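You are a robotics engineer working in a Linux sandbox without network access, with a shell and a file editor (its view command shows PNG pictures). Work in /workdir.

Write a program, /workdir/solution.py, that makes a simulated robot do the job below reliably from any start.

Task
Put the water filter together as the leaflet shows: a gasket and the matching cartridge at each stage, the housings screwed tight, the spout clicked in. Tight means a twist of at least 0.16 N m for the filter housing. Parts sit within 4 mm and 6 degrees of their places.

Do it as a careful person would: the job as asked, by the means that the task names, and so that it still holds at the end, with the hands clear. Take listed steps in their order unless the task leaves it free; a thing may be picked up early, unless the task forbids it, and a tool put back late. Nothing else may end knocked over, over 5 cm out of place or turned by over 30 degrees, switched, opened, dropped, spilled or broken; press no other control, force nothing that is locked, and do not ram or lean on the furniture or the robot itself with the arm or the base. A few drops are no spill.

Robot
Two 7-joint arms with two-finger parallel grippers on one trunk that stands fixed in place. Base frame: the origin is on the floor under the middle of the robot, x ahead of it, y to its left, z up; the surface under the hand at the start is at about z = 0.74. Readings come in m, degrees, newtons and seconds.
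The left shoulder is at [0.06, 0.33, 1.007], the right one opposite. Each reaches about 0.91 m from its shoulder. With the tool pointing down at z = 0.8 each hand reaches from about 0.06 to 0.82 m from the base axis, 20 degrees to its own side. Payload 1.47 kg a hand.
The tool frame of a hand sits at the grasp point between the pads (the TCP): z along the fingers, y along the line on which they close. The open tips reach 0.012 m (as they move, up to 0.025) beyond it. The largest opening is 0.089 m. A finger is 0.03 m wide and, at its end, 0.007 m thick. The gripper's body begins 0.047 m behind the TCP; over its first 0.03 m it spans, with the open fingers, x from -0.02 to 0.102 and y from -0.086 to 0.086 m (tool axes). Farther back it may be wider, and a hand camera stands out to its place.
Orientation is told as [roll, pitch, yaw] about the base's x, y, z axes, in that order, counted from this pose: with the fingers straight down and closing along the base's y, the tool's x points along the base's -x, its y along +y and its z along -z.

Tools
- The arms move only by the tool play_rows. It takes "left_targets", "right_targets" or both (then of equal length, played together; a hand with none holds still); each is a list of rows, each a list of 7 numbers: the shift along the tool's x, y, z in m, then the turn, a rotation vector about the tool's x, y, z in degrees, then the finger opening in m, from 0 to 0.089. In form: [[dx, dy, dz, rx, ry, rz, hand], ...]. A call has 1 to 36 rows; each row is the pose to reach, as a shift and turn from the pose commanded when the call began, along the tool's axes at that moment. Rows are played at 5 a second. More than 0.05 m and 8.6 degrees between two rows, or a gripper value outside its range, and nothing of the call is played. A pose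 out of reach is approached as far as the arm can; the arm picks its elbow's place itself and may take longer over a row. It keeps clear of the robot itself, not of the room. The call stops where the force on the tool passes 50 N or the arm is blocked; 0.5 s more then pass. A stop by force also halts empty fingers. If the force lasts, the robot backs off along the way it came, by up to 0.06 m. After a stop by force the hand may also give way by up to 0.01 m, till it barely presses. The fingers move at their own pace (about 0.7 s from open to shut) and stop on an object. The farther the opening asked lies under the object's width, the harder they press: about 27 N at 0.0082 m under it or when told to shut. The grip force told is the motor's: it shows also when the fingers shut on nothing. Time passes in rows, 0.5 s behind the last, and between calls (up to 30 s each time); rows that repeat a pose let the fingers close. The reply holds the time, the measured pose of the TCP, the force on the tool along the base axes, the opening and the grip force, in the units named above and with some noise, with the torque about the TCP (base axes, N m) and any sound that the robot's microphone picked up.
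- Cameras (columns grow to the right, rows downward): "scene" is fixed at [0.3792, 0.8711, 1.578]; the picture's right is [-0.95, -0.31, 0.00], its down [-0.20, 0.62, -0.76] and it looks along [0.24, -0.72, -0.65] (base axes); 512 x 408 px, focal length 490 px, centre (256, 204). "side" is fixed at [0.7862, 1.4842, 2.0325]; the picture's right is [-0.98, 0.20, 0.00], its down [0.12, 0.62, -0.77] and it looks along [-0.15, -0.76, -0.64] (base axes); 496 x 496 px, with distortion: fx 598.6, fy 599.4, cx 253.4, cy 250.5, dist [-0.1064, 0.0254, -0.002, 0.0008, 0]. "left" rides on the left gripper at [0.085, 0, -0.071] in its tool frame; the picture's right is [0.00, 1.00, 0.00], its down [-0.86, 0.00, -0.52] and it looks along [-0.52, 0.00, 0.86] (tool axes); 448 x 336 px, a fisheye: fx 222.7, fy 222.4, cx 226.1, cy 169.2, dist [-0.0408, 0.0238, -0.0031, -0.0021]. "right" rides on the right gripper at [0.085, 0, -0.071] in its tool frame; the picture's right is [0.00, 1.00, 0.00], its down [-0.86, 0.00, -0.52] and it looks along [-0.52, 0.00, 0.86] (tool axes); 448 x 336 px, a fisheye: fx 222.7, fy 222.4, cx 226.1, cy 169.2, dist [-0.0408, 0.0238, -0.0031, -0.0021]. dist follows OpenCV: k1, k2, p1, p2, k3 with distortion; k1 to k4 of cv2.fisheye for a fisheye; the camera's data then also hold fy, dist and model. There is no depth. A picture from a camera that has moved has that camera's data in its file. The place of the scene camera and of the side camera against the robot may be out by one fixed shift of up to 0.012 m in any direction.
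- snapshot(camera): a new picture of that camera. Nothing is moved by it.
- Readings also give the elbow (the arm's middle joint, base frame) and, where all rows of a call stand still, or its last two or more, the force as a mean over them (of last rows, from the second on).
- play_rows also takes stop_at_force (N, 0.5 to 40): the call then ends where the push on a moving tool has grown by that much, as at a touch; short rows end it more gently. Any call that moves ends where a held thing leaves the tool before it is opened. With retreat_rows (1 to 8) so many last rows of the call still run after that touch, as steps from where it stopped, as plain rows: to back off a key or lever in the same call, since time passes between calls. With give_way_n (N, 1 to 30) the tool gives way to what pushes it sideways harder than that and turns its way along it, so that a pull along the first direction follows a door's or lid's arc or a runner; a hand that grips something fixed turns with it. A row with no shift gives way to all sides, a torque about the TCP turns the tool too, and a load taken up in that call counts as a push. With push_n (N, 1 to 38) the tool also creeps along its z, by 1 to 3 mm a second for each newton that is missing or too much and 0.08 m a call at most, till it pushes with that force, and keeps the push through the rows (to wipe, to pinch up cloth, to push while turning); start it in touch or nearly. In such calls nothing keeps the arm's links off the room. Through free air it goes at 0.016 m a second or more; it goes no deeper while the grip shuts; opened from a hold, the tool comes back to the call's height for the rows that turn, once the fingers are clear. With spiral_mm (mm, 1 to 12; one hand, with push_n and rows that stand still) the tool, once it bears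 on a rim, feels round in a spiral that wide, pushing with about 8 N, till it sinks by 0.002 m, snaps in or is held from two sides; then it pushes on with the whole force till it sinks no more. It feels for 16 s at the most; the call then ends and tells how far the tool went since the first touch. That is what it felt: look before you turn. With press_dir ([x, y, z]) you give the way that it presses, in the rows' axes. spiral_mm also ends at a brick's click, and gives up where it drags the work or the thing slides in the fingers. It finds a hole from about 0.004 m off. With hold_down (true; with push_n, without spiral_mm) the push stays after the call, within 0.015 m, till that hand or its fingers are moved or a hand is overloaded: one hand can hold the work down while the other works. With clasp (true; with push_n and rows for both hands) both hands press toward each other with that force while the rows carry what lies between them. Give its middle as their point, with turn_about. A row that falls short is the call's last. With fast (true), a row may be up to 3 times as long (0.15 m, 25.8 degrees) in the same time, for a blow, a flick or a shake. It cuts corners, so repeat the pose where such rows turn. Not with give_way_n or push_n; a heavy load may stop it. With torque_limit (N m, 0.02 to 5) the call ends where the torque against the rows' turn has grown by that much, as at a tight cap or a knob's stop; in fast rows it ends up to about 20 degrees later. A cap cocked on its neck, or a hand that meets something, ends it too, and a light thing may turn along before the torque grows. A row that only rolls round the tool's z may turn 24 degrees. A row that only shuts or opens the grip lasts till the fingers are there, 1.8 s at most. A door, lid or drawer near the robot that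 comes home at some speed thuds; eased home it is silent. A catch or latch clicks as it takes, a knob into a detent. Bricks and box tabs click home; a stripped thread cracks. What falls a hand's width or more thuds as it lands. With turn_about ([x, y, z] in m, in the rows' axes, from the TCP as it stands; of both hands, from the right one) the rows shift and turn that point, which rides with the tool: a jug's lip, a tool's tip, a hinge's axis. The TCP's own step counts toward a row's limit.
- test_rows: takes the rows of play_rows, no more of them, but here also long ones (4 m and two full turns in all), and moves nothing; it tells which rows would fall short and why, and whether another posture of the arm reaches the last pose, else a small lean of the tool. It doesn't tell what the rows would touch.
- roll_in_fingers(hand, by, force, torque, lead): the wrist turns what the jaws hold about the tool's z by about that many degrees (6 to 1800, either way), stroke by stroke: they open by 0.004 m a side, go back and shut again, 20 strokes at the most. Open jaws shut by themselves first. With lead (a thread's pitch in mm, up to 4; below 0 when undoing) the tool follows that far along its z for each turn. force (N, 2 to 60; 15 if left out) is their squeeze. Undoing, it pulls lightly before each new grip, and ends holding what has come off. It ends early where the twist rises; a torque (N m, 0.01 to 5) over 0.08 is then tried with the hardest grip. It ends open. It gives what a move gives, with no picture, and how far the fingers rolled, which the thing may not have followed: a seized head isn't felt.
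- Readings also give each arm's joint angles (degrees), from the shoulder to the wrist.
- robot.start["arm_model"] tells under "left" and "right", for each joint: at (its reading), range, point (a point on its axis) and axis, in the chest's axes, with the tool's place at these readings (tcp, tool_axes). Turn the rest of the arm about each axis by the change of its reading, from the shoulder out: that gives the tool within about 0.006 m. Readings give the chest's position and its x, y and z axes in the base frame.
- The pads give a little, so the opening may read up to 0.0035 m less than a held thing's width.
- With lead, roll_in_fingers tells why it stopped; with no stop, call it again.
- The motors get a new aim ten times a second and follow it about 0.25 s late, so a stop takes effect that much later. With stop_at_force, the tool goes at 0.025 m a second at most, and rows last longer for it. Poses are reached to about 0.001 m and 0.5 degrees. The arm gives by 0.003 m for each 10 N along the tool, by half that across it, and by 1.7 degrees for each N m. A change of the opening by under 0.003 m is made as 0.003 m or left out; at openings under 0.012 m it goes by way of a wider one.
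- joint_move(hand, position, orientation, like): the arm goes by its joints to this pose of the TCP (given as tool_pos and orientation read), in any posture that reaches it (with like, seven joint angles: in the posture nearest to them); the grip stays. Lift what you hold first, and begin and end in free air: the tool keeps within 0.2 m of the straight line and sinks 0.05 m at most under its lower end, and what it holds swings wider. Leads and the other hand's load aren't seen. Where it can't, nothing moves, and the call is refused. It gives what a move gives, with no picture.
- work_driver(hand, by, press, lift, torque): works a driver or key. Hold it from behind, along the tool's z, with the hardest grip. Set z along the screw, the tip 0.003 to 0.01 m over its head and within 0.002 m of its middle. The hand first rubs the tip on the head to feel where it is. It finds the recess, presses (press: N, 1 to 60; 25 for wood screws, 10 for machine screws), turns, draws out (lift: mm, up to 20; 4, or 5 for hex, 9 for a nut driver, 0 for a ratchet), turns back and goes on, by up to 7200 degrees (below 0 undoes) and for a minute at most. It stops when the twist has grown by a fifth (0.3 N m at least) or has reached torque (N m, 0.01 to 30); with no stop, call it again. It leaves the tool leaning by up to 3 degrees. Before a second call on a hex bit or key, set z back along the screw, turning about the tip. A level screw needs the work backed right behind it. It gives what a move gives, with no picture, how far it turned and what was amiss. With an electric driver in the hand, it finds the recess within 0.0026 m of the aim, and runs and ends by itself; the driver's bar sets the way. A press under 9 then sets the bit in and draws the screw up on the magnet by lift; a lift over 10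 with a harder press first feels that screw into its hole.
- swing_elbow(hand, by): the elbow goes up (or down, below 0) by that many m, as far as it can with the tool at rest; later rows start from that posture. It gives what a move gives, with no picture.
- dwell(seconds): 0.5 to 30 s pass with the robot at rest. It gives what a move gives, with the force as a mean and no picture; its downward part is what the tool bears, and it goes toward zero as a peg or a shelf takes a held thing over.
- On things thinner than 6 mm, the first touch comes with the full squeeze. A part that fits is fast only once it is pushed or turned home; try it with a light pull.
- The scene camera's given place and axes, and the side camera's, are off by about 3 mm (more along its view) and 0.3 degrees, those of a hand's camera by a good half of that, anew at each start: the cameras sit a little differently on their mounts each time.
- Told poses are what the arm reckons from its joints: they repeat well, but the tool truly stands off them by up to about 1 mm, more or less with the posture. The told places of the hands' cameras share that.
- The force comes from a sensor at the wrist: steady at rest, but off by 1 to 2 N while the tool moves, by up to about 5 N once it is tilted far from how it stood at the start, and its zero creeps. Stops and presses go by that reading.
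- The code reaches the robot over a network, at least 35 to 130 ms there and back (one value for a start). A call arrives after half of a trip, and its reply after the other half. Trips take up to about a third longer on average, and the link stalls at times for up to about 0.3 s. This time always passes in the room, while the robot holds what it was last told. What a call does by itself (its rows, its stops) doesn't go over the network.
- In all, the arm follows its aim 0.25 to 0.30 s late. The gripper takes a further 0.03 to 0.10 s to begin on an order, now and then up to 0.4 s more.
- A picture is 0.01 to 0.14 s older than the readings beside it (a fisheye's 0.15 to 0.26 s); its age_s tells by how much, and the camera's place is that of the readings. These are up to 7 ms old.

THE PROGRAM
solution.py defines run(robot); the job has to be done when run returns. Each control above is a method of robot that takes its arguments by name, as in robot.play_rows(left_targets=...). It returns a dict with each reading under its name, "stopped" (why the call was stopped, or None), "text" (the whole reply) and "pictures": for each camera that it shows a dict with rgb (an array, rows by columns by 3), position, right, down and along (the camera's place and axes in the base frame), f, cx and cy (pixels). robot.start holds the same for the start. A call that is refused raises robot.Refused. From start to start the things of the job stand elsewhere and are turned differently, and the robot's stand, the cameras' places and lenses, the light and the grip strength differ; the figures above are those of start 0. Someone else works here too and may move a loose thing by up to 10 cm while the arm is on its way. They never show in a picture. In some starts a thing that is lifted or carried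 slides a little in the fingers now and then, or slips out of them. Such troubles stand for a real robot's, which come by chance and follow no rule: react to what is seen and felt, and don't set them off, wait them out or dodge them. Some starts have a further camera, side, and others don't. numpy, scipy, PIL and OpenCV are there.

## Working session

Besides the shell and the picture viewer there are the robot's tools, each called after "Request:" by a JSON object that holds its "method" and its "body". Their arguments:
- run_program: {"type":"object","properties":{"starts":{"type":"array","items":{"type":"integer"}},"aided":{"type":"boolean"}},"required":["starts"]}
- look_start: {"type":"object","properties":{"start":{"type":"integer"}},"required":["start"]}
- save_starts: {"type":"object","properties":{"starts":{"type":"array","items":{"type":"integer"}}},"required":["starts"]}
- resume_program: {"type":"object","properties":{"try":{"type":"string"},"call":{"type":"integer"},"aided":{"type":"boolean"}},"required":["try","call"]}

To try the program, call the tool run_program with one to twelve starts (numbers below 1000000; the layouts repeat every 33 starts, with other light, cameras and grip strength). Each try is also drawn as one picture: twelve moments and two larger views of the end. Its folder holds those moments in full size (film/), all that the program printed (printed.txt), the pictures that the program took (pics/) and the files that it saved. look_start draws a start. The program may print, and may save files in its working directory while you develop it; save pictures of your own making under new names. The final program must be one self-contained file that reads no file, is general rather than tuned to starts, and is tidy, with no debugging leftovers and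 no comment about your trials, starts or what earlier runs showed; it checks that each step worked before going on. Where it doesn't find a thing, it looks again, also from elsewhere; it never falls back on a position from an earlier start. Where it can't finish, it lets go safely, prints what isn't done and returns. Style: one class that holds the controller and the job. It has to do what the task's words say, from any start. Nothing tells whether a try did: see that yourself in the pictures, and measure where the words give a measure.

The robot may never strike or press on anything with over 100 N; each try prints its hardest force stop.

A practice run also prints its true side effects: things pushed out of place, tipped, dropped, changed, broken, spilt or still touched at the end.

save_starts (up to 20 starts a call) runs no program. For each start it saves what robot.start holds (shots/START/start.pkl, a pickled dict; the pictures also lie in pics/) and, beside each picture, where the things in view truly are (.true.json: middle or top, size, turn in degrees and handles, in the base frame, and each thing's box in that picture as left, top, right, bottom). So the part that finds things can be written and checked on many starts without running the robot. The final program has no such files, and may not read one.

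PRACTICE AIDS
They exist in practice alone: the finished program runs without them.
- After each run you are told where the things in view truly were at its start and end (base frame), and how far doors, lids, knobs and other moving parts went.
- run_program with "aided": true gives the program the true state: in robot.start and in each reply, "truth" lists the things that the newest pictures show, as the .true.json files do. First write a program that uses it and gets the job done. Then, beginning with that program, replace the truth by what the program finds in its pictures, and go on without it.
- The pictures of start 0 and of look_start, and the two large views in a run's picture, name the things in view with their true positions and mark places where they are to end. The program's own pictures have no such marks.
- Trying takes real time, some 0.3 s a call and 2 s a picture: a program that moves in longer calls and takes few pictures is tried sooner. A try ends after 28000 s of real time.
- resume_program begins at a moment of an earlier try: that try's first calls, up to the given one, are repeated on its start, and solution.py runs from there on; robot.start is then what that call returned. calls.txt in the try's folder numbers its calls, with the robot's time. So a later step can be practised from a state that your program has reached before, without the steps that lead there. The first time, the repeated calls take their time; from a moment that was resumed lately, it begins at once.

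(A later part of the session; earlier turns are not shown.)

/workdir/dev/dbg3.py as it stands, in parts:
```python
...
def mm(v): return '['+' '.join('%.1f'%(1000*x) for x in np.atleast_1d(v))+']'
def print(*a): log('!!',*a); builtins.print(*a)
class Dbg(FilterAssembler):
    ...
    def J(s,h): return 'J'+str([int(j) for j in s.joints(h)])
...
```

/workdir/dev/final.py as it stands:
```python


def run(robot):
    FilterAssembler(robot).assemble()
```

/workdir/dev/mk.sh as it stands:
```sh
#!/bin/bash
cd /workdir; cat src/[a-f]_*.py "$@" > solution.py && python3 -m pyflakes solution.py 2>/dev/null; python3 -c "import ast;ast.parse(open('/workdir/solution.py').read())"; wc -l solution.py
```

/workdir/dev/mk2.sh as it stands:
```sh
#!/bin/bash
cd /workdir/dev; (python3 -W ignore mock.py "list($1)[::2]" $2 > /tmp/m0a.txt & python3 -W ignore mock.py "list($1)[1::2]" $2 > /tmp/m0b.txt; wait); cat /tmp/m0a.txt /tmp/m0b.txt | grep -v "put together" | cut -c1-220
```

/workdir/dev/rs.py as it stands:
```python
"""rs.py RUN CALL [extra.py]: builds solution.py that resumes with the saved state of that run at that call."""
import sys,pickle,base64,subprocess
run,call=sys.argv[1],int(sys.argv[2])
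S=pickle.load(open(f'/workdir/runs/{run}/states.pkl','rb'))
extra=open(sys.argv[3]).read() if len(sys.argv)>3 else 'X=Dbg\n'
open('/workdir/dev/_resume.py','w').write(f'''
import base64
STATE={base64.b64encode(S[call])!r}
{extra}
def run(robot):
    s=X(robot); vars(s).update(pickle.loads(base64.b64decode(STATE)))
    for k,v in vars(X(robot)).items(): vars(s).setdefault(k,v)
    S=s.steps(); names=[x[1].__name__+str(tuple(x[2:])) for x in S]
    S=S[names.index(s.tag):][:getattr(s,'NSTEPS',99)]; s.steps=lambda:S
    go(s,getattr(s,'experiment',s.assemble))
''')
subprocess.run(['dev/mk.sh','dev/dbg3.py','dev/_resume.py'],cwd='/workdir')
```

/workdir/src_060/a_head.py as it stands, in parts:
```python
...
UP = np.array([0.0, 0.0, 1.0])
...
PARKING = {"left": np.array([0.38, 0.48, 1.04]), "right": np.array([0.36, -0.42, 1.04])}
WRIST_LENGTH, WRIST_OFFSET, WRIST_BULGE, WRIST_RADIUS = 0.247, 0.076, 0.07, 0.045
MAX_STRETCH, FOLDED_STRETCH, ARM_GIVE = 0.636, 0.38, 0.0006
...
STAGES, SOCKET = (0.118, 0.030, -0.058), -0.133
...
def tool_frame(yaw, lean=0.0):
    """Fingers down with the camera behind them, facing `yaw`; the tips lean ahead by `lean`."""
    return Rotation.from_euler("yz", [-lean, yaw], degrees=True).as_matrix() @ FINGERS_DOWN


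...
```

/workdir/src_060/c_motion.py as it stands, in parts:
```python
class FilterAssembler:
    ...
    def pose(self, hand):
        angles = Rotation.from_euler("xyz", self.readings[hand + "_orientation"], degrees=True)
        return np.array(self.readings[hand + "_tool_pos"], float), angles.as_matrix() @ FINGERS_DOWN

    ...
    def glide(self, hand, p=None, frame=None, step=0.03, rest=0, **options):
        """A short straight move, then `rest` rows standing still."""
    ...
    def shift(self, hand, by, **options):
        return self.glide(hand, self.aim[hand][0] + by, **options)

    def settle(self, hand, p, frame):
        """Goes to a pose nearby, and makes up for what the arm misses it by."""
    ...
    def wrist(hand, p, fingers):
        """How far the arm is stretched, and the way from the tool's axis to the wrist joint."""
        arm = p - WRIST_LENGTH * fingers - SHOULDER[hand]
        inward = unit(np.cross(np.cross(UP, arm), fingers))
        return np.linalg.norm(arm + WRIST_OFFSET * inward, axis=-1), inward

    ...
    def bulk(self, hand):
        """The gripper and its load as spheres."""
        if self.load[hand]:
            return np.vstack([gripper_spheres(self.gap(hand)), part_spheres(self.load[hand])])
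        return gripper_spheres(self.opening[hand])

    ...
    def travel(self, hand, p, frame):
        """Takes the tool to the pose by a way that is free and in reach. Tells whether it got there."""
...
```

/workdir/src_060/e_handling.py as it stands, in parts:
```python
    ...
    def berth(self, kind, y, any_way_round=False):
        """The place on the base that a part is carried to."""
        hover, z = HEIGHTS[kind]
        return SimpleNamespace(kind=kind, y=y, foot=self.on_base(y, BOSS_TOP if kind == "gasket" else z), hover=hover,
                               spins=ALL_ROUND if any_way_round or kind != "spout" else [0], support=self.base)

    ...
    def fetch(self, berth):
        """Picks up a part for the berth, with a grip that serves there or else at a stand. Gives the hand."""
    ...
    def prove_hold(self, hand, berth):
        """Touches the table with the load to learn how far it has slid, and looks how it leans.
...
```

```bash
cd /workdir; cat > dev/x63.py <<'EOF'
YS=[-0.4745]
class X(Dbg):
    def fr(s):
        p,F=s.pose('right'); b=s.bulk('right'); P=p+b[:,:3]@F.T; g=(P[:,1]-b[:,3]); i=g.argmin()
        inward=s.wrist('right',p,F[:,2])[1]; j=p-WRIST_LENGTH*F[:,2]+WRIST_OFFSET*inward; w=j-WRIST_BULGE*np.cross(F[:,2],inward)
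        return 'p %s grip %d at x %d z %d; bulge %s F %s %s'%(mm(p),1000*(g[i]-s.table_middle+0.575),1000*P[i,0],1000*P[i,2],mm(w-[0,s.table_middle-0.575,0]),s.readings['right_wrist_force'],s.J('right'))
    def experiment(s):
        s.opening['right']=0.02; F=tool_frame(-90)
        print(s.travel('right',np.array([0.688,-0.43,0.92]),F))
        for y in np.arange(-0.44,YS[0]-1e-4,-0.004):
            s.glide('right',np.array([0.688,y,0.92]),rest=2); print(s.fr())
        s.glide('right',np.array([0.688,YS[0],0.92]),rest=2); print(s.fr())
        for c in ('scene','side'):
            try: cv2.imwrite(c+'_x.png',s.robot.snapshot(camera=c)['pictures'][c]['rgb'][...,::-1])
            except Exception as e: print(e)
EOF
python3 dev/rs.py 060_start363 420 dev/x63.py
```

```text
1764 solution.py
```

Request:
{"method": "resume_program", "body": {"try": "runs/060_start363", "call": 420}}

```text
start 363: the program ran to its end; ended at 777 s after 15 calls; force stops 0; side effects: none; picture: runs/066_start363/film.png
truly, at the start (base frame, m): rubber gasket middle [0.667, 0.41, 0.755], turned -85.0 degrees; sediment cartridge middle [0.774, 0.302, 0.791], turned 160.0 degrees; rubber gasket middle [0.675, 0.323, 0.755], turned -85.0 degrees; carbon cartridge middle [0.767, 0.243, 0.791], turned -85.0 degrees; rubber gasket middle [0.683, 0.235, 0.755], turned -85.0 degrees; mineral cartridge middle [0.756, 0.438, 0.791], turned -18.0 degrees; filter housing middle [0.746, -0.276, 0.804], turned -84.0 degrees; filter housing middle [0.754, -0.364, 0.804], turned -84.0 degrees; filter housing middle [0.689, -0.474, 0.804], turned -34.0 degrees; gooseneck spout middle [0.64, -0.331, 0.837], turned -84.0 degrees
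truly, at the end (base frame, m): rubber gasket middle [0.646, 0.106, 0.775], turned -91.0 degrees; sediment cartridge middle [0.646, 0.105, 0.835], turned -77.0 degrees; rubber gasket middle [0.644, 0.018, 0.775], turned -91.0 degrees; carbon cartridge middle [0.644, 0.018, 0.835], turned -105.0 degrees; rubber gasket middle [0.642, -0.07, 0.775], turned -106.0 degrees; mineral cartridge middle [0.643, -0.07, 0.835], turned -68.0 degrees; filter housing middle [0.645, 0.106, 0.838], turned -86.0 degrees; filter housing middle [0.644, 0.018, 0.838], turned -39.0 degrees; filter housing middle [0.689, -0.474, 0.804], turned -34.0 degrees; gooseneck spout middle [0.64, -0.331, 0.837], turned -84.0 degrees; filter base middle [0.643, -0.012, 0.772], turned -91.0 degrees; parts tray middle [0.724, -0.367, 0.759], turned -84.0 degrees; leaflet middle [0.948, 0.037, 0.873], turned -94.0 degrees; parts tray middle [0.717, 0.327, 0.746], turned -85.0 degrees
True
p [687.9 -439.4 919.7] grip 88 at x 687 z 1014; bulge [601.5 93.4 1167.0] F [1.2, -0.4, -0.1] J[-12, 35, 3, 74, -2, 69, -98]
p [688.2 -443.6 920.0] grip 84 at x 688 z 1015; bulge [601.5 89.8 1167.3] F [1.0, -0.3, -0.1] J[-12, 36, 3, 74, -2, 69, -98]
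p [688.1 -447.6 919.7] grip 80 at x 687 z 1014; bulge [600.6 86.3 1166.9] F [1.1, -0.2, 0.2] J[-13, 36, 3, 74, -2, 69, -99]
p [688.0 -451.8 920.0] grip 76 at x 687 z 1015; bulge [600.1 82.7 1167.2] F [1.2, -0.3, 0.0] J[-13, 36, 3, 73, -2, 69, -99]
p [688.2 -455.4 920.0] grip 72 at x 688 z 1015; bulge [600.0 79.6 1167.2] F [1.2, -0.2, -0.1] J[-13, 36, 3, 73, -2, 70, -99]
p [688.4 -459.6 920.1] grip 68 at x 688 z 1015; bulge [600.3 75.9 1167.4] F [1.1, -0.3, -0.1] J[-14, 36, 3, 73, -2, 70, -100]
p [688.4 -463.4 920.1] grip 64 at x 688 z 1015; bulge [599.6 72.6 1167.3] F [1.0, -0.3, 0.0] J[-14, 36, 3, 72, -2, 70, -100]
p [688.3 -467.3 920.3] grip 61 at x 688 z 1015; bulge [599.2 69.3 1167.5] F [0.9, -0.3, 0.1] J[-14, 37, 3, 72, -2, 70, -100]
p [688.0 -471.9 920.0] grip 56 at x 687 z 1015; bulge [598.5 65.3 1167.2] F [1.0, -0.4, -0.2] J[-14, 37, 3, 72, -2, 70, -101]
p [688.5 -474.2 919.7] grip 54 at x 688 z 1014; bulge [598.8 63.3 1166.9] F [0.8, -0.2, 0.1] J[-15, 37, 3, 72, -2, 70, -101]
```

```bash
cd /workdir; cat > dev/x63.py <<'EOF'
class X(Dbg):
    def look(s,h): return 1
    def locate(s,p,v): return True
    def inspect_load(s,h): return True
    def experiment(s):
        b=s.berth('housing',STAGES[2]); h=s.fetch(b); s.prove_hold(h,b)
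EOF
python3 dev/rs.py 060_start363 420 dev/x63.py
```

```text
1755 solution.py
```

Request:
{"method": "resume_program", "body": {"try": "runs/060_start363", "call": 420}}

```text
start 363: the program ran to its end; ended at 790 s after 19 calls; force stops 0; side effects: purifier jar2 is still touched; picture: runs/067_start363/film.png
truly, at the start (base frame, m): rubber gasket middle [0.667, 0.41, 0.755], turned -85.0 degrees; sediment cartridge middle [0.774, 0.302, 0.791], turned 160.0 degrees; rubber gasket middle [0.675, 0.323, 0.755], turned -85.0 degrees; carbon cartridge middle [0.767, 0.243, 0.791], turned -85.0 degrees; rubber gasket middle [0.683, 0.235, 0.755], turned -85.0 degrees; mineral cartridge middle [0.756, 0.438, 0.791], turned -18.0 degrees; filter housing middle [0.746, -0.276, 0.804], turned -84.0 degrees; filter housing middle [0.754, -0.364, 0.804], turned -84.0 degrees; filter housing middle [0.689, -0.474, 0.804], turned -34.0 degrees; gooseneck spout middle [0.64, -0.331, 0.837], turned -84.0 degrees
truly, at the end (base frame, m): rubber gasket middle [0.646, 0.106, 0.775], turned -91.0 degrees; sediment cartridge middle [0.646, 0.105, 0.835], turned -77.0 degrees; rubber gasket middle [0.644, 0.018, 0.775], turned -91.0 degrees; carbon cartridge middle [0.644, 0.018, 0.835], turned -105.0 degrees; rubber gasket middle [0.642, -0.07, 0.775], turned -106.0 degrees; mineral cartridge middle [0.643, -0.07, 0.835], turned -68.0 degrees; filter housing middle [0.645, 0.106, 0.838], turned -86.0 degrees; filter housing middle [0.644, 0.018, 0.838], turned -39.0 degrees; filter housing middle [0.525, -0.079, 0.821], turned 3.0 degrees; gooseneck spout middle [0.64, -0.331, 0.837], turned -84.0 degrees; filter base middle [0.643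, -0.012, 0.772], turned -91.0 degrees; parts tray middle [0.724, -0.367, 0.759], turned -84.0 degrees; leaflet middle [0.948, 0.037, 0.873], turned -94.0 degrees
truly, parts that move: tall freezer door turns from 0 (shut) to 112 (open) degrees: 0 at the start, 0 to 0 on the way, 0 at the end
```

```bash
cd /workdir; cat > dev/x63.py <<'EOF'
class X(Dbg):
    def look(s,h): return 1
    def locate(s,p,v): return True
    def close_on(s,hand,grasp,p,frame):
        s.settle(hand,p-0.035*frame[:,2],frame); s.glide(hand,p,step=0.005,rest=3)
        s.shift(hand,0.044*UP); s.shift(hand,[0,0.018,0]); s.glide(hand,np.array([0.52,-0.457,0.896]),step=0.022,rest=1); print(s.readings['right_wrist_force']); raise KeyError
    def experiment(s):
        b=s.berth('housing',STAGES[2]); h=s.fetch(b)
EOF
python3 dev/rs.py 060_start363 420 dev/x63.py
```

```text
1757 solution.py
```

Request:
{"method": "resume_program", "body": {"try": "runs/060_start363", "call": 420}}

```text
start 363: the program ran to its end; ended at 774 s after 12 calls; force stops 0; side effects: none; picture: runs/068_start363/film.png
truly, at the start (base frame, m): rubber gasket middle [0.667, 0.41, 0.755], turned -85.0 degrees; sediment cartridge middle [0.774, 0.302, 0.791], turned 160.0 degrees; rubber gasket middle [0.675, 0.323, 0.755], turned -85.0 degrees; carbon cartridge middle [0.767, 0.243, 0.791], turned -85.0 degrees; rubber gasket middle [0.683, 0.235, 0.755], turned -85.0 degrees; mineral cartridge middle [0.756, 0.438, 0.791], turned -18.0 degrees; filter housing middle [0.746, -0.276, 0.804], turned -84.0 degrees; filter housing middle [0.754, -0.364, 0.804], turned -84.0 degrees; filter housing middle [0.689, -0.474, 0.804], turned -34.0 degrees; gooseneck spout middle [0.64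, -0.331, 0.837], turned -84.0 degrees
truly, at the end (base frame, m): rubber gasket middle [0.646, 0.106, 0.775], turned -91.0 degrees; sediment cartridge middle [0.646, 0.105, 0.835], turned -77.0 degrees; rubber gasket middle [0.644, 0.018, 0.775], turned -91.0 degrees; carbon cartridge middle [0.644, 0.018, 0.835], turned -105.0 degrees; rubber gasket middle [0.642, -0.07, 0.775], turned -106.0 degrees; mineral cartridge middle [0.643, -0.07, 0.835], turned -68.0 degrees; filter housing middle [0.645, 0.106, 0.838], turned -86.0 degrees; filter housing middle [0.644, 0.018, 0.838], turned -39.0 degrees; filter housing middle [0.689, -0.474, 0.804], turned -34.0 degrees; gooseneck spout middle [0.64, -0.331, 0.837], turned -84.0 degrees; parts tray middle [0.724, -0.367, 0.759], turned -84.0 degrees
truly, parts that move: tall freezer door turns from 0 (shut) to 112 (open) degrees: 0 at the start, 0 to 0 on the way, 0 at the end
[1.1, -0.4, 0.0]
CRASHED
```

```bash
cd /workdir; cat > dev/x63.py <<'EOF'
class X(Dbg):
    def fr(s):
        p,F=s.pose('right'); b=s.bulk('right'); P=p+b[:,:3]@F.T; g=(P[:,1]-b[:,3]); i=g.argmin()
        inward=s.wrist('right',p,F[:,2])[1]; j=p-WRIST_LENGTH*F[:,2]+WRIST_OFFSET*inward; w=j-WRIST_BULGE*np.cross(F[:,2],inward)
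        return 'p %s grip %d at x %d z %d; bulge %s F %s %s'%(mm(p),1000*(g[i]-s.table_middle+0.575),1000*P[i,0],1000*P[i,2],mm(w-[0,s.table_middle-0.575,0]),s.readings['right_wrist_force'],s.J('right'))
    def experiment(s):
        s.opening['right']=0.02; F=tool_frame(-90)
        print(s.travel('right',np.array([0.688,-0.43,0.98]),F))
        for p in ([0.688,-0.476,0.985],[0.688,-0.476,0.9],[0.62,-0.476,0.9],[0.62,-0.476,0.85],[0.52,-0.457,0.896]):
            s.glide('right',np.array(p),step=0.02,rest=2); print(s.fr())
EOF
python3 dev/rs.py 060_start363 420 dev/x63.py
```

```text
1759 solution.py
```

Request:
{"method": "resume_program", "body": {"try": "runs/060_start363", "call": 420}}

```text
start 363: the program ran to its end; ended at 774 s after 8 calls; force stops 0; side effects: none; picture: runs/069_start363/film.png
truly, at the start (base frame, m): rubber gasket middle [0.667, 0.41, 0.755], turned -85.0 degrees; sediment cartridge middle [0.774, 0.302, 0.791], turned 160.0 degrees; rubber gasket middle [0.675, 0.323, 0.755], turned -85.0 degrees; carbon cartridge middle [0.767, 0.243, 0.791], turned -85.0 degrees; rubber gasket middle [0.683, 0.235, 0.755], turned -85.0 degrees; mineral cartridge middle [0.756, 0.438, 0.791], turned -18.0 degrees; filter housing middle [0.746, -0.276, 0.804], turned -84.0 degrees; filter housing middle [0.754, -0.364, 0.804], turned -84.0 degrees; filter housing middle [0.689, -0.474, 0.804], turned -34.0 degrees; gooseneck spout middle [0.64, -0.331, 0.837], turned -84.0 degrees
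truly, at the end (base frame, m): rubber gasket middle [0.646, 0.106, 0.775], turned -91.0 degrees; sediment cartridge middle [0.646, 0.105, 0.835], turned -77.0 degrees; rubber gasket middle [0.644, 0.018, 0.775], turned -91.0 degrees; carbon cartridge middle [0.644, 0.018, 0.835], turned -105.0 degrees; rubber gasket middle [0.642, -0.07, 0.775], turned -106.0 degrees; mineral cartridge middle [0.643, -0.07, 0.835], turned -68.0 degrees; filter housing middle [0.645, 0.106, 0.838], turned -86.0 degrees; filter housing middle [0.644, 0.018, 0.838], turned -39.0 degrees; filter housing middle [0.689, -0.474, 0.804], turned -34.0 degrees; gooseneck spout middle [0.64, -0.331, 0.837], turned -84.0 degrees; filter base middle [0.643, -0.012, 0.772], turned -91.0 degrees; parts tray middle [0.724, -0.367, 0.759], turned -84.0 degrees; leaflet middle [0.948, 0.037, 0.873], turned -94.0 degrees; parts tray middle [0.717, 0.327, 0.746], turned -85.0 degrees
truly, parts that move: tall freezer door turns from 0 (shut) to 112 (open) degrees: 0 at the start, 0 to 0 on the way, 0 at the end
True
p [687.8 -476.3 984.8] grip 51 at x 687 z 1079; bulge [597.5 61.1 1231.7] F [1.1, -0.2, 0.0] J[-14, 36, 1, 62, -1, 80, -102]
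p [687.7 -476.3 900.3] grip 51 at x 687 z 995; bulge [597.4 61.1 1147.2] F [1.1, -0.5, 0.1] J[-14, 38, 2, 74, -1, 67, -102]
p [619.8 -475.7 899.2] grip 52 at x 619 z 994; bulge [528.3 64.4 1146.2] F [1.2, -0.4, 0.0] J[-14, 24, 0, 96, 0, 59, -104]
p [620.1 -475.7 850.1] grip 52 at x 619 z 945; bulge [528.6 64.4 1097.1] F [0.8, -0.3, -0.1] J[-14, 27, 0, 99, 0, 52, -104]
p [519.8 -457.0 896.0] grip 71 at x 519 z 991; bulge [427.5 84.1 1142.9] F [1.1, -0.5, -0.1] J[-15, 6, 0, 122, 0, 51, -105]
```

```bash
cd /workdir; dev/mk2.sh "range(33)" | sort -n > /tmp/before.txt; sed -i 's/WRIST_RADIUS = 0.247, 0.076, 0.07, 0.045/WRIST_RADIUS = 0.247, 0.076, 0.09, 0.045/' src/a_head.py; grep -n WRIST_BULGE src/a_head.py
```

```text
23:WRIST_LENGTH, WRIST_OFFSET, WRIST_BULGE, WRIST_RADIUS = 0.247, 0.076, 0.09, 0.045
```

```bash
cd /workdir; dev/mk2.sh "range(33)" | sort -n > /tmp/after.txt; f(){ sed -E 's/ t [0-9]+ cpu [0-9]+//; s/ g[LR]:[0-9]+//g' $1; }; diff <(f /tmp/before.txt) <(f /tmp/after.txt); grep -c . /tmp/after.txt; grep -i "fail\|trouble\|not done" /tmp/after.txt
```

```text
1c1
< 0 [] mL:5 cL:5 sL:5 hR:18 hL:0 hR:10 hL:0 hR:0 hR:0 sR:2
---
> 0 [] mL:5 cL:5 sL:5 hR:18 hL:0 hR:10 hL:0 hR:10 hR:0 sR:2
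5c5
< 4 [-8] mL:0 cL:0 sL:0 hR:10 RELAY(10) hL:0 hL:0 hR:18 hL:0 hR:0 RELAY(89) hL:0 hL:0 sR:2
---
> 4 [-8] mL:0 cL:0 sL:0 hR:10 RELAY(10) hL:0 hL:0 hR:18 hL:0 hR:15 RELAY(90) hL:0 hL:0 sR:2
33
```

```bash
cd /workdir; dev/mk.sh dev/final.py; python3 dev/lint.py; cp -r src src_070; cp solution.py final_070.py; dev/mk.sh dev/dbg3.py; (nohup dev/mk2.sh "range(33)" 3 > /tmp/rand3.txt 2>&1 &)
```

```text
1666 solution.py
unused run
no such set() unused set()
long lines 0
1739 solution.py
```

Request:
{"method": "run_program", "body": {"starts": [371,372,373,374,375,376,377,378,379,380,393,400]}}

```text
start 371: the program ran to its end; ended at 935 s after 496 calls; force stops 0; side effects: none; picture: runs/070_start371/film.png
truly, at the start (base frame, m): rubber gasket middle [0.692, 0.516, 0.755], turned -99.0 degrees; sediment cartridge middle [0.755, 0.391, 0.791], turned -148.0 degrees; rubber gasket middle [0.678, 0.429, 0.755], turned -99.0 degrees; carbon cartridge middle [0.746, 0.328, 0.791], turned -99.0 degrees; rubber gasket middle [0.663, 0.342, 0.755], turned -99.0 degrees; mineral cartridge middle [0.775, 0.502, 0.791], turned -99.0 degrees; filter housing middle [0.75, -0.16, 0.804], turned -94.0 degrees; filter housing middle [0.744, -0.247, 0.804], turned -94.0 degrees; filter housing middle [0.737, -0.335, 0.804], turned -94.0 degrees; gooseneck spout middle [0.637, -0.196, 0.837], turned -94.0 degrees; filter base middle [0.645, 0.088, 0.772], turned -90.0 degrees; parts tray middle [0.714, -0.245, 0.759], turned -94.0 degrees
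truly, at the end (base frame, m): rubber gasket middle [0.647, 0.208, 0.775], turned -136.0 degrees; sediment cartridge middle [0.647, 0.207, 0.835], turned -167.0 degrees; rubber gasket middle [0.644, 0.119, 0.775], turned -137.0 degrees; carbon cartridge middle [0.645, 0.118, 0.835], turned -121.0 degrees; rubber gasket middle [0.642, 0.031, 0.775], turned -151.0 degrees; mineral cartridge middle [0.643, 0.031, 0.835], turned -136.0 degrees; filter housing middle [0.647, 0.207, 0.838], turned -40.0 degrees; filter housing middle [0.645, 0.119, 0.838], turned -99.0 degrees; filter housing middle [0.642, 0.031, 0.838], turned -38.0 degrees; gooseneck spout middle [0.612, -0.045, 0.867], turned -90.0 degrees
The water filter is put together.

start 372: the program ran to its end; ended at 1068 s after 616 calls; force stops 0; side effects: none; picture: runs/070_start372/film.png
truly, at the start (base frame, m): rubber gasket middle [0.688, 0.462, 0.755], turned -92.0 degrees; sediment cartridge middle [0.769, 0.371, 0.791], turned -92.0 degrees; rubber gasket middle [0.685, 0.374, 0.755], turned -92.0 degrees; carbon cartridge middle [0.764, 0.308, 0.791], turned -67.0 degrees; rubber gasket middle [0.683, 0.286, 0.755], turned -92.0 degrees; mineral cartridge middle [0.771, 0.459, 0.791], turned -92.0 degrees; filter housing middle [0.735, -0.203, 0.804], turned -90.0 degrees; filter housing middle [0.714, -0.29, 0.773], turned -169.0 degrees; filter housing middle [0.735, -0.379, 0.804], turned -90.0 degrees; gooseneck spout middle [0.625, -0.247, 0.837], turned -90.0 degrees; filter base middle [0.645, 0.038, 0.772], turned -90.0 degrees; parts tray middle [0.727, 0.373, 0.746], turned -92.0 degrees; parts tray middle [0.705, -0.291, 0.759], turned -90.0 degrees
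truly, at the end (base frame, m): rubber gasket middle [0.644, 0.155, 0.775], turned -136.0 degrees; sediment cartridge middle [0.644, 0.155, 0.835], turned 73.0 degrees; rubber gasket middle [0.642, 0.068, 0.775], turned -92.0 degrees; carbon cartridge middle [0.642, 0.067, 0.835], turned 14.0 degrees; rubber gasket middle [0.639, -0.021, 0.775], turned -91.0 degrees; mineral cartridge middle [0.639, -0.021, 0.835], turned -137.0 degrees; filter housing middle [0.645, 0.155, 0.838], turned -79.0 degrees; filter housing middle [0.639, -0.021, 0.838], turned -159.0 degrees; filter housing middle [0.642, 0.067, 0.838], turned -54.0 degrees; gooseneck spout middle [0.608, -0.097, 0.867], turned -90.0 degrees
Trouble: the carbon slipped out of the fingers.
Trouble: the sediment slipped out of the fingers.
The water filter is put together.

start 373: the program ran to its end; ended at 841 s after 434 calls; force stops 0; side effects: none; picture: runs/070_start373/film.png
truly, at the start (base frame, m): rubber gasket middle [0.668, 0.416, 0.755], turned -94.0 degrees; sediment cartridge middle [0.732, 0.337, 0.791], turned 84.0 degrees; rubber gasket middle [0.663, 0.328, 0.755], turned -94.0 degrees; carbon cartridge middle [0.741, 0.235, 0.791], turned -94.0 degrees; rubber gasket middle [0.657, 0.24, 0.755], turned -94.0 degrees; mineral cartridge middle [0.752, 0.41, 0.791], turned -94.0 degrees; filter housing middle [0.759, -0.252, 0.804], turned -97.0 degrees; filter housing middle [0.757, -0.349, 0.804], turned 82.0 degrees; filter housing middle [0.739, -0.427, 0.804], turned -97.0 degrees; gooseneck spout middle [0.645, -0.282, 0.837], turned -97.0 degrees; filter base middle [0.645, -0.012, 0.772], turned -90.0 degrees
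truly, at the end (base frame, m): rubber gasket middle [0.647, 0.105, 0.775], turned -137.0 degrees; sediment cartridge middle [0.647, 0.106, 0.835], turned 56.0 degrees; rubber gasket middle [0.643, 0.018, 0.775], turned -92.0 degrees; carbon cartridge middle [0.644, 0.018, 0.835], turned -121.0 degrees; rubber gasket middle [0.642, -0.07, 0.775], turned -107.0 degrees; mineral cartridge middle [0.642, -0.07, 0.835], turned -136.0 degrees; filter housing middle [0.647, 0.106, 0.838], turned -85.0 degrees; filter housing middle [0.644, 0.018, 0.838], turned 95.0 degrees; filter housing middle [0.641, -0.07, 0.838], turned -54.0 degrees; gooseneck spout middle [0.611, -0.146, 0.867], turned -89.0 degrees
The water filter is put together.

start 374: the program ran to its end; ended at 871 s after 440 calls; force stops 0; side effects: none; picture: runs/070_start374/film.png
truly, at the start (base frame, m): rubber gasket middle [0.675, 0.489, 0.755], turned -97.0 degrees; sediment cartridge middle [0.759, 0.408, 0.791], turned 28.0 degrees; rubber gasket middle [0.664, 0.402, 0.755], turned -97.0 degrees; carbon cartridge middle [0.755, 0.333, 0.791], turned 86.0 degrees; rubber gasket middle [0.654, 0.315, 0.755], turned -97.0 degrees; mineral cartridge middle [0.765, 0.505, 0.791], turned 76.0 degrees; filter housing middle [0.767, -0.231, 0.804], turned -100.0 degrees; filter housing middle [0.752, -0.317, 0.804], turned -100.0 degrees; filter housing middle [0.665, -0.395, 0.804], turned -132.0 degrees; gooseneck spout middle [0.65, -0.255, 0.837], turned -100.0 degrees
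truly, at the end (base frame, m): rubber gasket middle [0.648, 0.156, 0.775], turned -137.0 degrees; sediment cartridge middle [0.648, 0.155, 0.835], turned 2.0 degrees; rubber gasket middle [0.644, 0.068, 0.775], turned -137.0 degrees; carbon cartridge middle [0.644, 0.067, 0.835], turned 62.0 degrees; rubber gasket middle [0.642, -0.02, 0.775], turned -92.0 degrees; mineral cartridge middle [0.641, -0.02, 0.835], turned 22.0 degrees; filter housing middle [0.648, 0.156, 0.838], turned -100.0 degrees; filter housing middle [0.645, 0.068, 0.838], turned -26.0 degrees; filter housing middle [0.642, -0.02, 0.838], turned 2.0 degrees; gooseneck spout middle [0.611, -0.096, 0.867], turned -90.0 degrees; parts tray middle [0.706, 0.398, 0.746], turned -97.0 degrees
The water filter is put together.

start 375: the program ran to its end; ended at 841 s after 433 calls; force stops 0; side effects: none; picture: runs/070_start375/film.png
truly, at the start (base frame, m): rubber gasket middle [0.67, 0.37, 0.755], turned -92.0 degrees; sediment cartridge middle [0.732, 0.303, 0.791], turned 145.0 degrees; rubber gasket middle [0.667, 0.282, 0.755], turned -92.0 degrees; carbon cartridge middle [0.751, 0.214, 0.791], turned 136.0 degrees; rubber gasket middle [0.663, 0.195, 0.755], turned -92.0 degrees; mineral cartridge middle [0.764, 0.383, 0.791], turned -87.0 degrees; filter housing middle [0.745, -0.293, 0.804], turned -179.0 degrees; filter housing middle [0.735, -0.391, 0.804], turned -90.0 degrees; filter housing middle [0.735, -0.479, 0.804], turned -90.0 degrees; gooseneck spout middle [0.625, -0.347, 0.837], turned -90.0 degrees; filter base middle [0.645, -0.062, 0.772], turned -90.0 degrees
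truly, at the end (base frame, m): rubber gasket middle [0.645, 0.055, 0.775], turned -91.0 degrees; sediment cartridge middle [0.645, 0.056, 0.835], turned 118.0 degrees; rubber gasket middle [0.643, -0.032, 0.775], turned -91.0 degrees; carbon cartridge middle [0.644, -0.033, 0.835], turned 124.0 degrees; rubber gasket middle [0.642, -0.121, 0.775], turned -105.0 degrees; mineral cartridge middle [0.642, -0.12, 0.835], turned -130.0 degrees; filter housing middle [0.645, 0.055, 0.838], turned -67.0 degrees; filter housing middle [0.644, -0.033, 0.838], turned -98.0 degrees; filter housing middle [0.642, -0.121, 0.838], turned -82.0 degrees; gooseneck spout middle [0.613, -0.197, 0.867], turned -90.0 degrees
The water filter is put together.

start 376: the program ran to its end; ended at 1001 s after 506 calls; force stops 0; side effects: none; picture: runs/070_start376/film.png
truly, at the start (base frame, m): rubber gasket middle [0.663, 0.404, 0.755], turned -90.0 degrees; sediment cartridge middle [0.734, 0.283, 0.791], turned -45.0 degrees; rubber gasket middle [0.663, 0.316, 0.755], turned -90.0 degrees; carbon cartridge middle [0.747, 0.228, 0.791], turned -90.0 degrees; rubber gasket middle [0.663, 0.228, 0.755], turned -90.0 degrees; mineral cartridge middle [0.747, 0.404, 0.791], turned -90.0 degrees; filter housing middle [0.726, -0.231, 0.773], turned -173.0 degrees; filter housing middle [0.738, -0.33, 0.804], turned -91.0 degrees; filter housing middle [0.692, -0.432, 0.773], turned 175.0 degrees; gooseneck spout middle [0.628, -0.284, 0.837], turned -91.0 degrees
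truly, at the end (base frame, m): rubber gasket middle [0.646, 0.106, 0.775], turned -137.0 degrees; sediment cartridge middle [0.646, 0.106, 0.835], turned -61.0 degrees; rubber gasket middle [0.643, 0.019, 0.775], turned -121.0 degrees; carbon cartridge middle [0.643, 0.019, 0.835], turned -106.0 degrees; rubber gasket middle [0.641, -0.07, 0.775], turned -106.0 degrees; mineral cartridge middle [0.642, -0.07, 0.835], turned -136.0 degrees; filter housing middle [0.644, 0.019, 0.838], turned -144.0 degrees; filter housing middle [0.646, 0.107, 0.838], turned -55.0 degrees; filter housing middle [0.641, -0.069, 0.838], turned -143.0 degrees; gooseneck spout middle [0.611, -0.145, 0.867], turned -90.0 degrees
The water filter is put together.

start 377: the program ran to its end; ended at 845 s after 440 calls; force stops 0; side effects: none; picture: runs/070_start377/film.png
truly, at the start (base frame, m): rubber gasket middle [0.667, 0.399, 0.755], turned -90.0 degrees; sediment cartridge middle [0.735, 0.311, 0.791], turned -172.0 degrees; rubber gasket middle [0.667, 0.311, 0.755], turned -90.0 degrees; carbon cartridge middle [0.75, 0.222, 0.791], turned -90.0 degrees; rubber gasket middle [0.666, 0.223, 0.755], turned -90.0 degrees; mineral cartridge middle [0.751, 0.398, 0.791], turned -90.0 degrees; filter housing middle [0.747, -0.231, 0.804], turned -124.0 degrees; filter housing middle [0.756, -0.334, 0.804], turned -85.0 degrees; filter housing middle [0.764, -0.421, 0.804], turned -85.0 degrees; gooseneck spout middle [0.642, -0.3, 0.837], turned -85.0 degrees
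truly, at the end (base frame, m): rubber gasket middle [0.645, 0.106, 0.775], turned -90.0 degrees; sediment cartridge middle [0.645, 0.106, 0.835], turned 173.0 degrees; rubber gasket middle [0.644, 0.019, 0.775], turned -90.0 degrees; carbon cartridge middle [0.645, 0.018, 0.835], turned -105.0 degrees; rubber gasket middle [0.644, -0.069, 0.775], turned -106.0 degrees; mineral cartridge middle [0.644, -0.069, 0.835], turned -137.0 degrees; filter housing middle [0.645, 0.107, 0.838], turned -92.0 degrees; filter housing middle [0.644, 0.019, 0.838], turned 7.0 degrees; filter housing middle [0.644, -0.069, 0.838], turned -39.0 degrees; gooseneck spout middle [0.615, -0.146, 0.867], turned -89.0 degrees
The water filter is put together.

start 378: the program ran to its end; ended at 1245 s after 686 calls; force stops 0; side effects: none; picture: runs/070_start378/film.png
truly, at the start (base frame, m): rubber gasket middle [0.637, 0.498, 0.755], turned -74.0 degrees; sediment cartridge middle [0.711, 0.464, 0.791], turned 10.0 degrees; rubber gasket middle [0.662, 0.413, 0.755], turned -74.0 degrees; carbon cartridge middle [0.743, 0.397, 0.791], turned 12.0 degrees; rubber gasket middle [0.686, 0.329, 0.755], turned -74.0 degrees; mineral cartridge middle [0.726, 0.551, 0.791], turned 61.0 degrees; filter housing middle [0.754, -0.163, 0.804], turned -92.0 degrees; filter housing middle [0.75, -0.251, 0.804], turned -92.0 degrees; filter housing middle [0.747, -0.339, 0.804], turned -92.0 degrees; gooseneck spout middle [0.642, -0.203, 0.837], turned -92.0 degrees; filter base middle [0.645, 0.088, 0.772], turned -90.0 degrees
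truly, at the end (base frame, m): rubber gasket middle [0.646, 0.203, 0.775], turned -137.0 degrees; sediment cartridge middle [0.645, 0.204, 0.835], turned 146.0 degrees; rubber gasket middle [0.642, 0.116, 0.775], turned -107.0 degrees; carbon cartridge middle [0.643, 0.116, 0.835], turned -18.0 degrees; rubber gasket middle [0.641, 0.028, 0.775], turned -92.0 degrees; mineral cartridge middle [0.641, 0.029, 0.835], turned 15.0 degrees; filter housing middle [0.645, 0.204, 0.838], turned -40.0 degrees; filter housing middle [0.643, 0.116, 0.838], turned -101.0 degrees; filter housing middle [0.64, 0.028, 0.838], turned 75.0 degrees; gooseneck spout middle [0.61, -0.047, 0.867], turned -91.0 degrees; parts tray middle [0.702, 0.425, 0.746], turned -74.0 degrees
Trouble: the sediment slipped out of the fingers.
Trouble: the sediment is not where it was.
Trouble: the sediment is not where it was.
Trouble: the sediment slipped out of the fingers.
The water filter is put together.

start 379: the program ran to its end; ended at 1095 s after 624 calls; force stops 0; side effects: none; picture: runs/070_start379/film.png
truly, at the start (base frame, m): rubber gasket middle [0.665, 0.455, 0.755], turned -88.0 degrees; sediment cartridge middle [0.751, 0.369, 0.791], turned -88.0 degrees; rubber gasket middle [0.667, 0.367, 0.755], turned -88.0 degrees; carbon cartridge middle [0.755, 0.312, 0.791], turned 9.0 degrees; rubber gasket middle [0.67, 0.279, 0.755], turned -88.0 degrees; mineral cartridge middle [0.749, 0.457, 0.791], turned -88.0 degrees; filter housing middle [0.746, -0.197, 0.804], turned -88.0 degrees; filter housing middle [0.748, -0.285, 0.804], turned -88.0 degrees; filter housing middle [0.751, -0.373, 0.804], turned -88.0 degrees; gooseneck spout middle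 [0.637, -0.244, 0.837], turned -88.0 degrees
truly, at the end (base frame, m): rubber gasket middle [0.646, 0.157, 0.775], turned -138.0 degrees; sediment cartridge middle [0.646, 0.157, 0.835], turned -107.0 degrees; rubber gasket middle [0.645, 0.068, 0.775], turned -91.0 degrees; carbon cartridge middle [0.645, 0.068, 0.835], turned -4.0 degrees; rubber gasket middle [0.643, -0.019, 0.775], turned -91.0 degrees; mineral cartridge middle [0.644, -0.019, 0.835], turned -136.0 degrees; filter housing middle [0.646, 0.156, 0.838], turned -85.0 degrees; filter housing middle [0.645, 0.068, 0.838], turned -1.0 degrees; filter housing middle [0.644, -0.02, 0.838], turned -39.0 degrees; gooseneck spout middle [0.614, -0.096, 0.867], turned -90.0 degrees
Trouble: the carbon slipped out of the fingers.
Trouble: the spout doesn't click in.
The water filter is put together.

start 380: the program ran to its end; ended at 903 s after 446 calls; force stops 0; side effects: none; picture: runs/070_start380/film.png
truly, at the start (base frame, m): rubber gasket middle [0.663, 0.304, 0.755], turned -90.0 degrees; sediment cartridge middle [0.728, 0.213, 0.791], turned 10.0 degrees; rubber gasket middle [0.663, 0.216, 0.755], turned -90.0 degrees; carbon cartridge middle [0.747, 0.128, 0.791], turned -90.0 degrees; rubber gasket middle [0.663, 0.128, 0.755], turned -90.0 degrees; mineral cartridge middle [0.732, 0.274, 0.791], turned -4.0 degrees; filter housing middle [0.756, -0.365, 0.804], turned -95.0 degrees; filter housing middle [0.749, -0.453, 0.804], turned -95.0 degrees; filter housing middle [0.741, -0.541, 0.804], turned -95.0 degrees; gooseneck spout middle [0.643, -0.4, 0.837], turned -95.0 degrees
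truly, at the end (base frame, m): rubber gasket middle [0.647, 0.007, 0.775], turned -121.0 degrees; sediment cartridge middle [0.647, 0.007, 0.835], turned -4.0 degrees; rubber gasket middle [0.646, -0.081, 0.775], turned -106.0 degrees; carbon cartridge middle [0.646, -0.082, 0.835], turned -107.0 degrees; rubber gasket middle [0.643, -0.169, 0.775], turned -107.0 degrees; mineral cartridge middle [0.644, -0.169, 0.835], turned 5.0 degrees; filter housing middle [0.648, 0.007, 0.838], turned -85.0 degrees; filter housing middle [0.646, -0.081, 0.838], turned -54.0 degrees; filter housing middle [0.644, -0.169, 0.838], turned -83.0 degrees; gooseneck spout middle [0.613, -0.245, 0.867], turned -90.0 degrees
The water filter is put together.

start 393: the program ran to its end; ended at 978 s after 507 calls; force stops 0; side effects: none; picture: runs/070_start393/film.png
truly, at the start (base frame, m): rubber gasket middle [0.667, 0.439, 0.755], turned -92.0 degrees; sediment cartridge middle [0.749, 0.349, 0.791], turned -92.0 degrees; rubber gasket middle [0.665, 0.351, 0.755], turned -92.0 degrees; carbon cartridge middle [0.746, 0.261, 0.791], turned -92.0 degrees; rubber gasket middle [0.662, 0.263, 0.755], turned -92.0 degrees; mineral cartridge middle [0.772, 0.457, 0.791], turned 129.0 degrees; filter housing middle [0.717, -0.29, 0.773], turned -60.0 degrees; filter housing middle [0.744, -0.378, 0.804], turned -80.0 degrees; filter housing middle [0.711, -0.47, 0.773], turned -13.0 degrees; gooseneck spout middle [0.628, -0.354, 0.837], turned -80.0 degrees; filter base middle [0.645, -0.012, 0.772], turned -90.0 degrees
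truly, at the end (base frame, m): rubber gasket middle [0.647, 0.107, 0.775], turned -137.0 degrees; sediment cartridge middle [0.647, 0.106, 0.835], turned -120.0 degrees; rubber gasket middle [0.645, 0.019, 0.775], turned -92.0 degrees; carbon cartridge middle [0.644, 0.018, 0.835], turned -121.0 degrees; rubber gasket middle [0.643, -0.069, 0.775], turned -106.0 degrees; mineral cartridge middle [0.643, -0.07, 0.835], turned 85.0 degrees; filter housing middle [0.645, 0.018, 0.838], turned -123.0 degrees; filter housing middle [0.647, 0.106, 0.838], turned -39.0 degrees; filter housing middle [0.643, -0.07, 0.838], turned -145.0 degrees; gooseneck spout middle [0.612, -0.145, 0.867], turned -91.0 degrees
truly, parts that move: tall freezer door turns from 0 (shut) to 112 (open) degrees: 0 at the start, 0 to 0 on the way, 0 at the end
The water filter is put together.

start 400: the program ran to its end; ended at 1084 s after 608 calls; force stops 0; side effects: none; picture: runs/070_start400/film.png
truly, at the start (base frame, m): rubber gasket middle [0.661, 0.524, 0.755], turned -90.0 degrees; sediment cartridge middle [0.744, 0.436, 0.791], turned -90.0 degrees; rubber gasket middle [0.66, 0.436, 0.755], turned -90.0 degrees; carbon cartridge middle [0.744, 0.348, 0.791], turned -90.0 degrees; rubber gasket middle [0.66, 0.348, 0.755], turned -90.0 degrees; mineral cartridge middle [0.731, 0.508, 0.791], turned -5.0 degrees; filter housing middle [0.753, -0.19, 0.804], turned -94.0 degrees; filter housing middle [0.747, -0.278, 0.804], turned -94.0 degrees; filter housing middle [0.711, -0.371, 0.773], turned 172.0 degrees; gooseneck spout middle [0.64, -0.225, 0.837], turned -94.0 degrees; parts tray middle [0.702, 0.436, 0.746], turned -90.0 degrees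; filter base middle [0.645, 0.088, 0.772], turned -90.0 degrees
truly, at the end (base frame, m): rubber gasket middle [0.647, 0.208, 0.775], turned -137.0 degrees; sediment cartridge middle [0.647, 0.208, 0.835], turned -124.0 degrees; rubber gasket middle [0.642, 0.119, 0.775], turned -93.0 degrees; carbon cartridge middle [0.642, 0.119, 0.835], turned -108.0 degrees; rubber gasket middle [0.638, 0.033, 0.775], turned -64.0 degrees; mineral cartridge middle [0.637, 0.032, 0.835], turned -53.0 degrees; filter housing middle [0.647, 0.208, 0.838], turned -46.0 degrees; filter housing middle [0.642, 0.12, 0.838], turned -54.0 degrees; filter housing middle [0.637, 0.032, 0.838], turned -132.0 degrees; gooseneck spout middle [0.605, -0.043, 0.867], turned -91.0 degrees; parts tray middle [0.703, 0.436, 0.746], turned -90.0 degrees
truly, parts that move: tall freezer door turns from 0 (shut) to 112 (open) degrees: 0 at the start, 0 to 0 on the way, 0 at the end
Trouble: the gasket slipped out of the fingers.
Trouble: the fingers met something on their way to the gasket's wall.
The water filter is put together.
```

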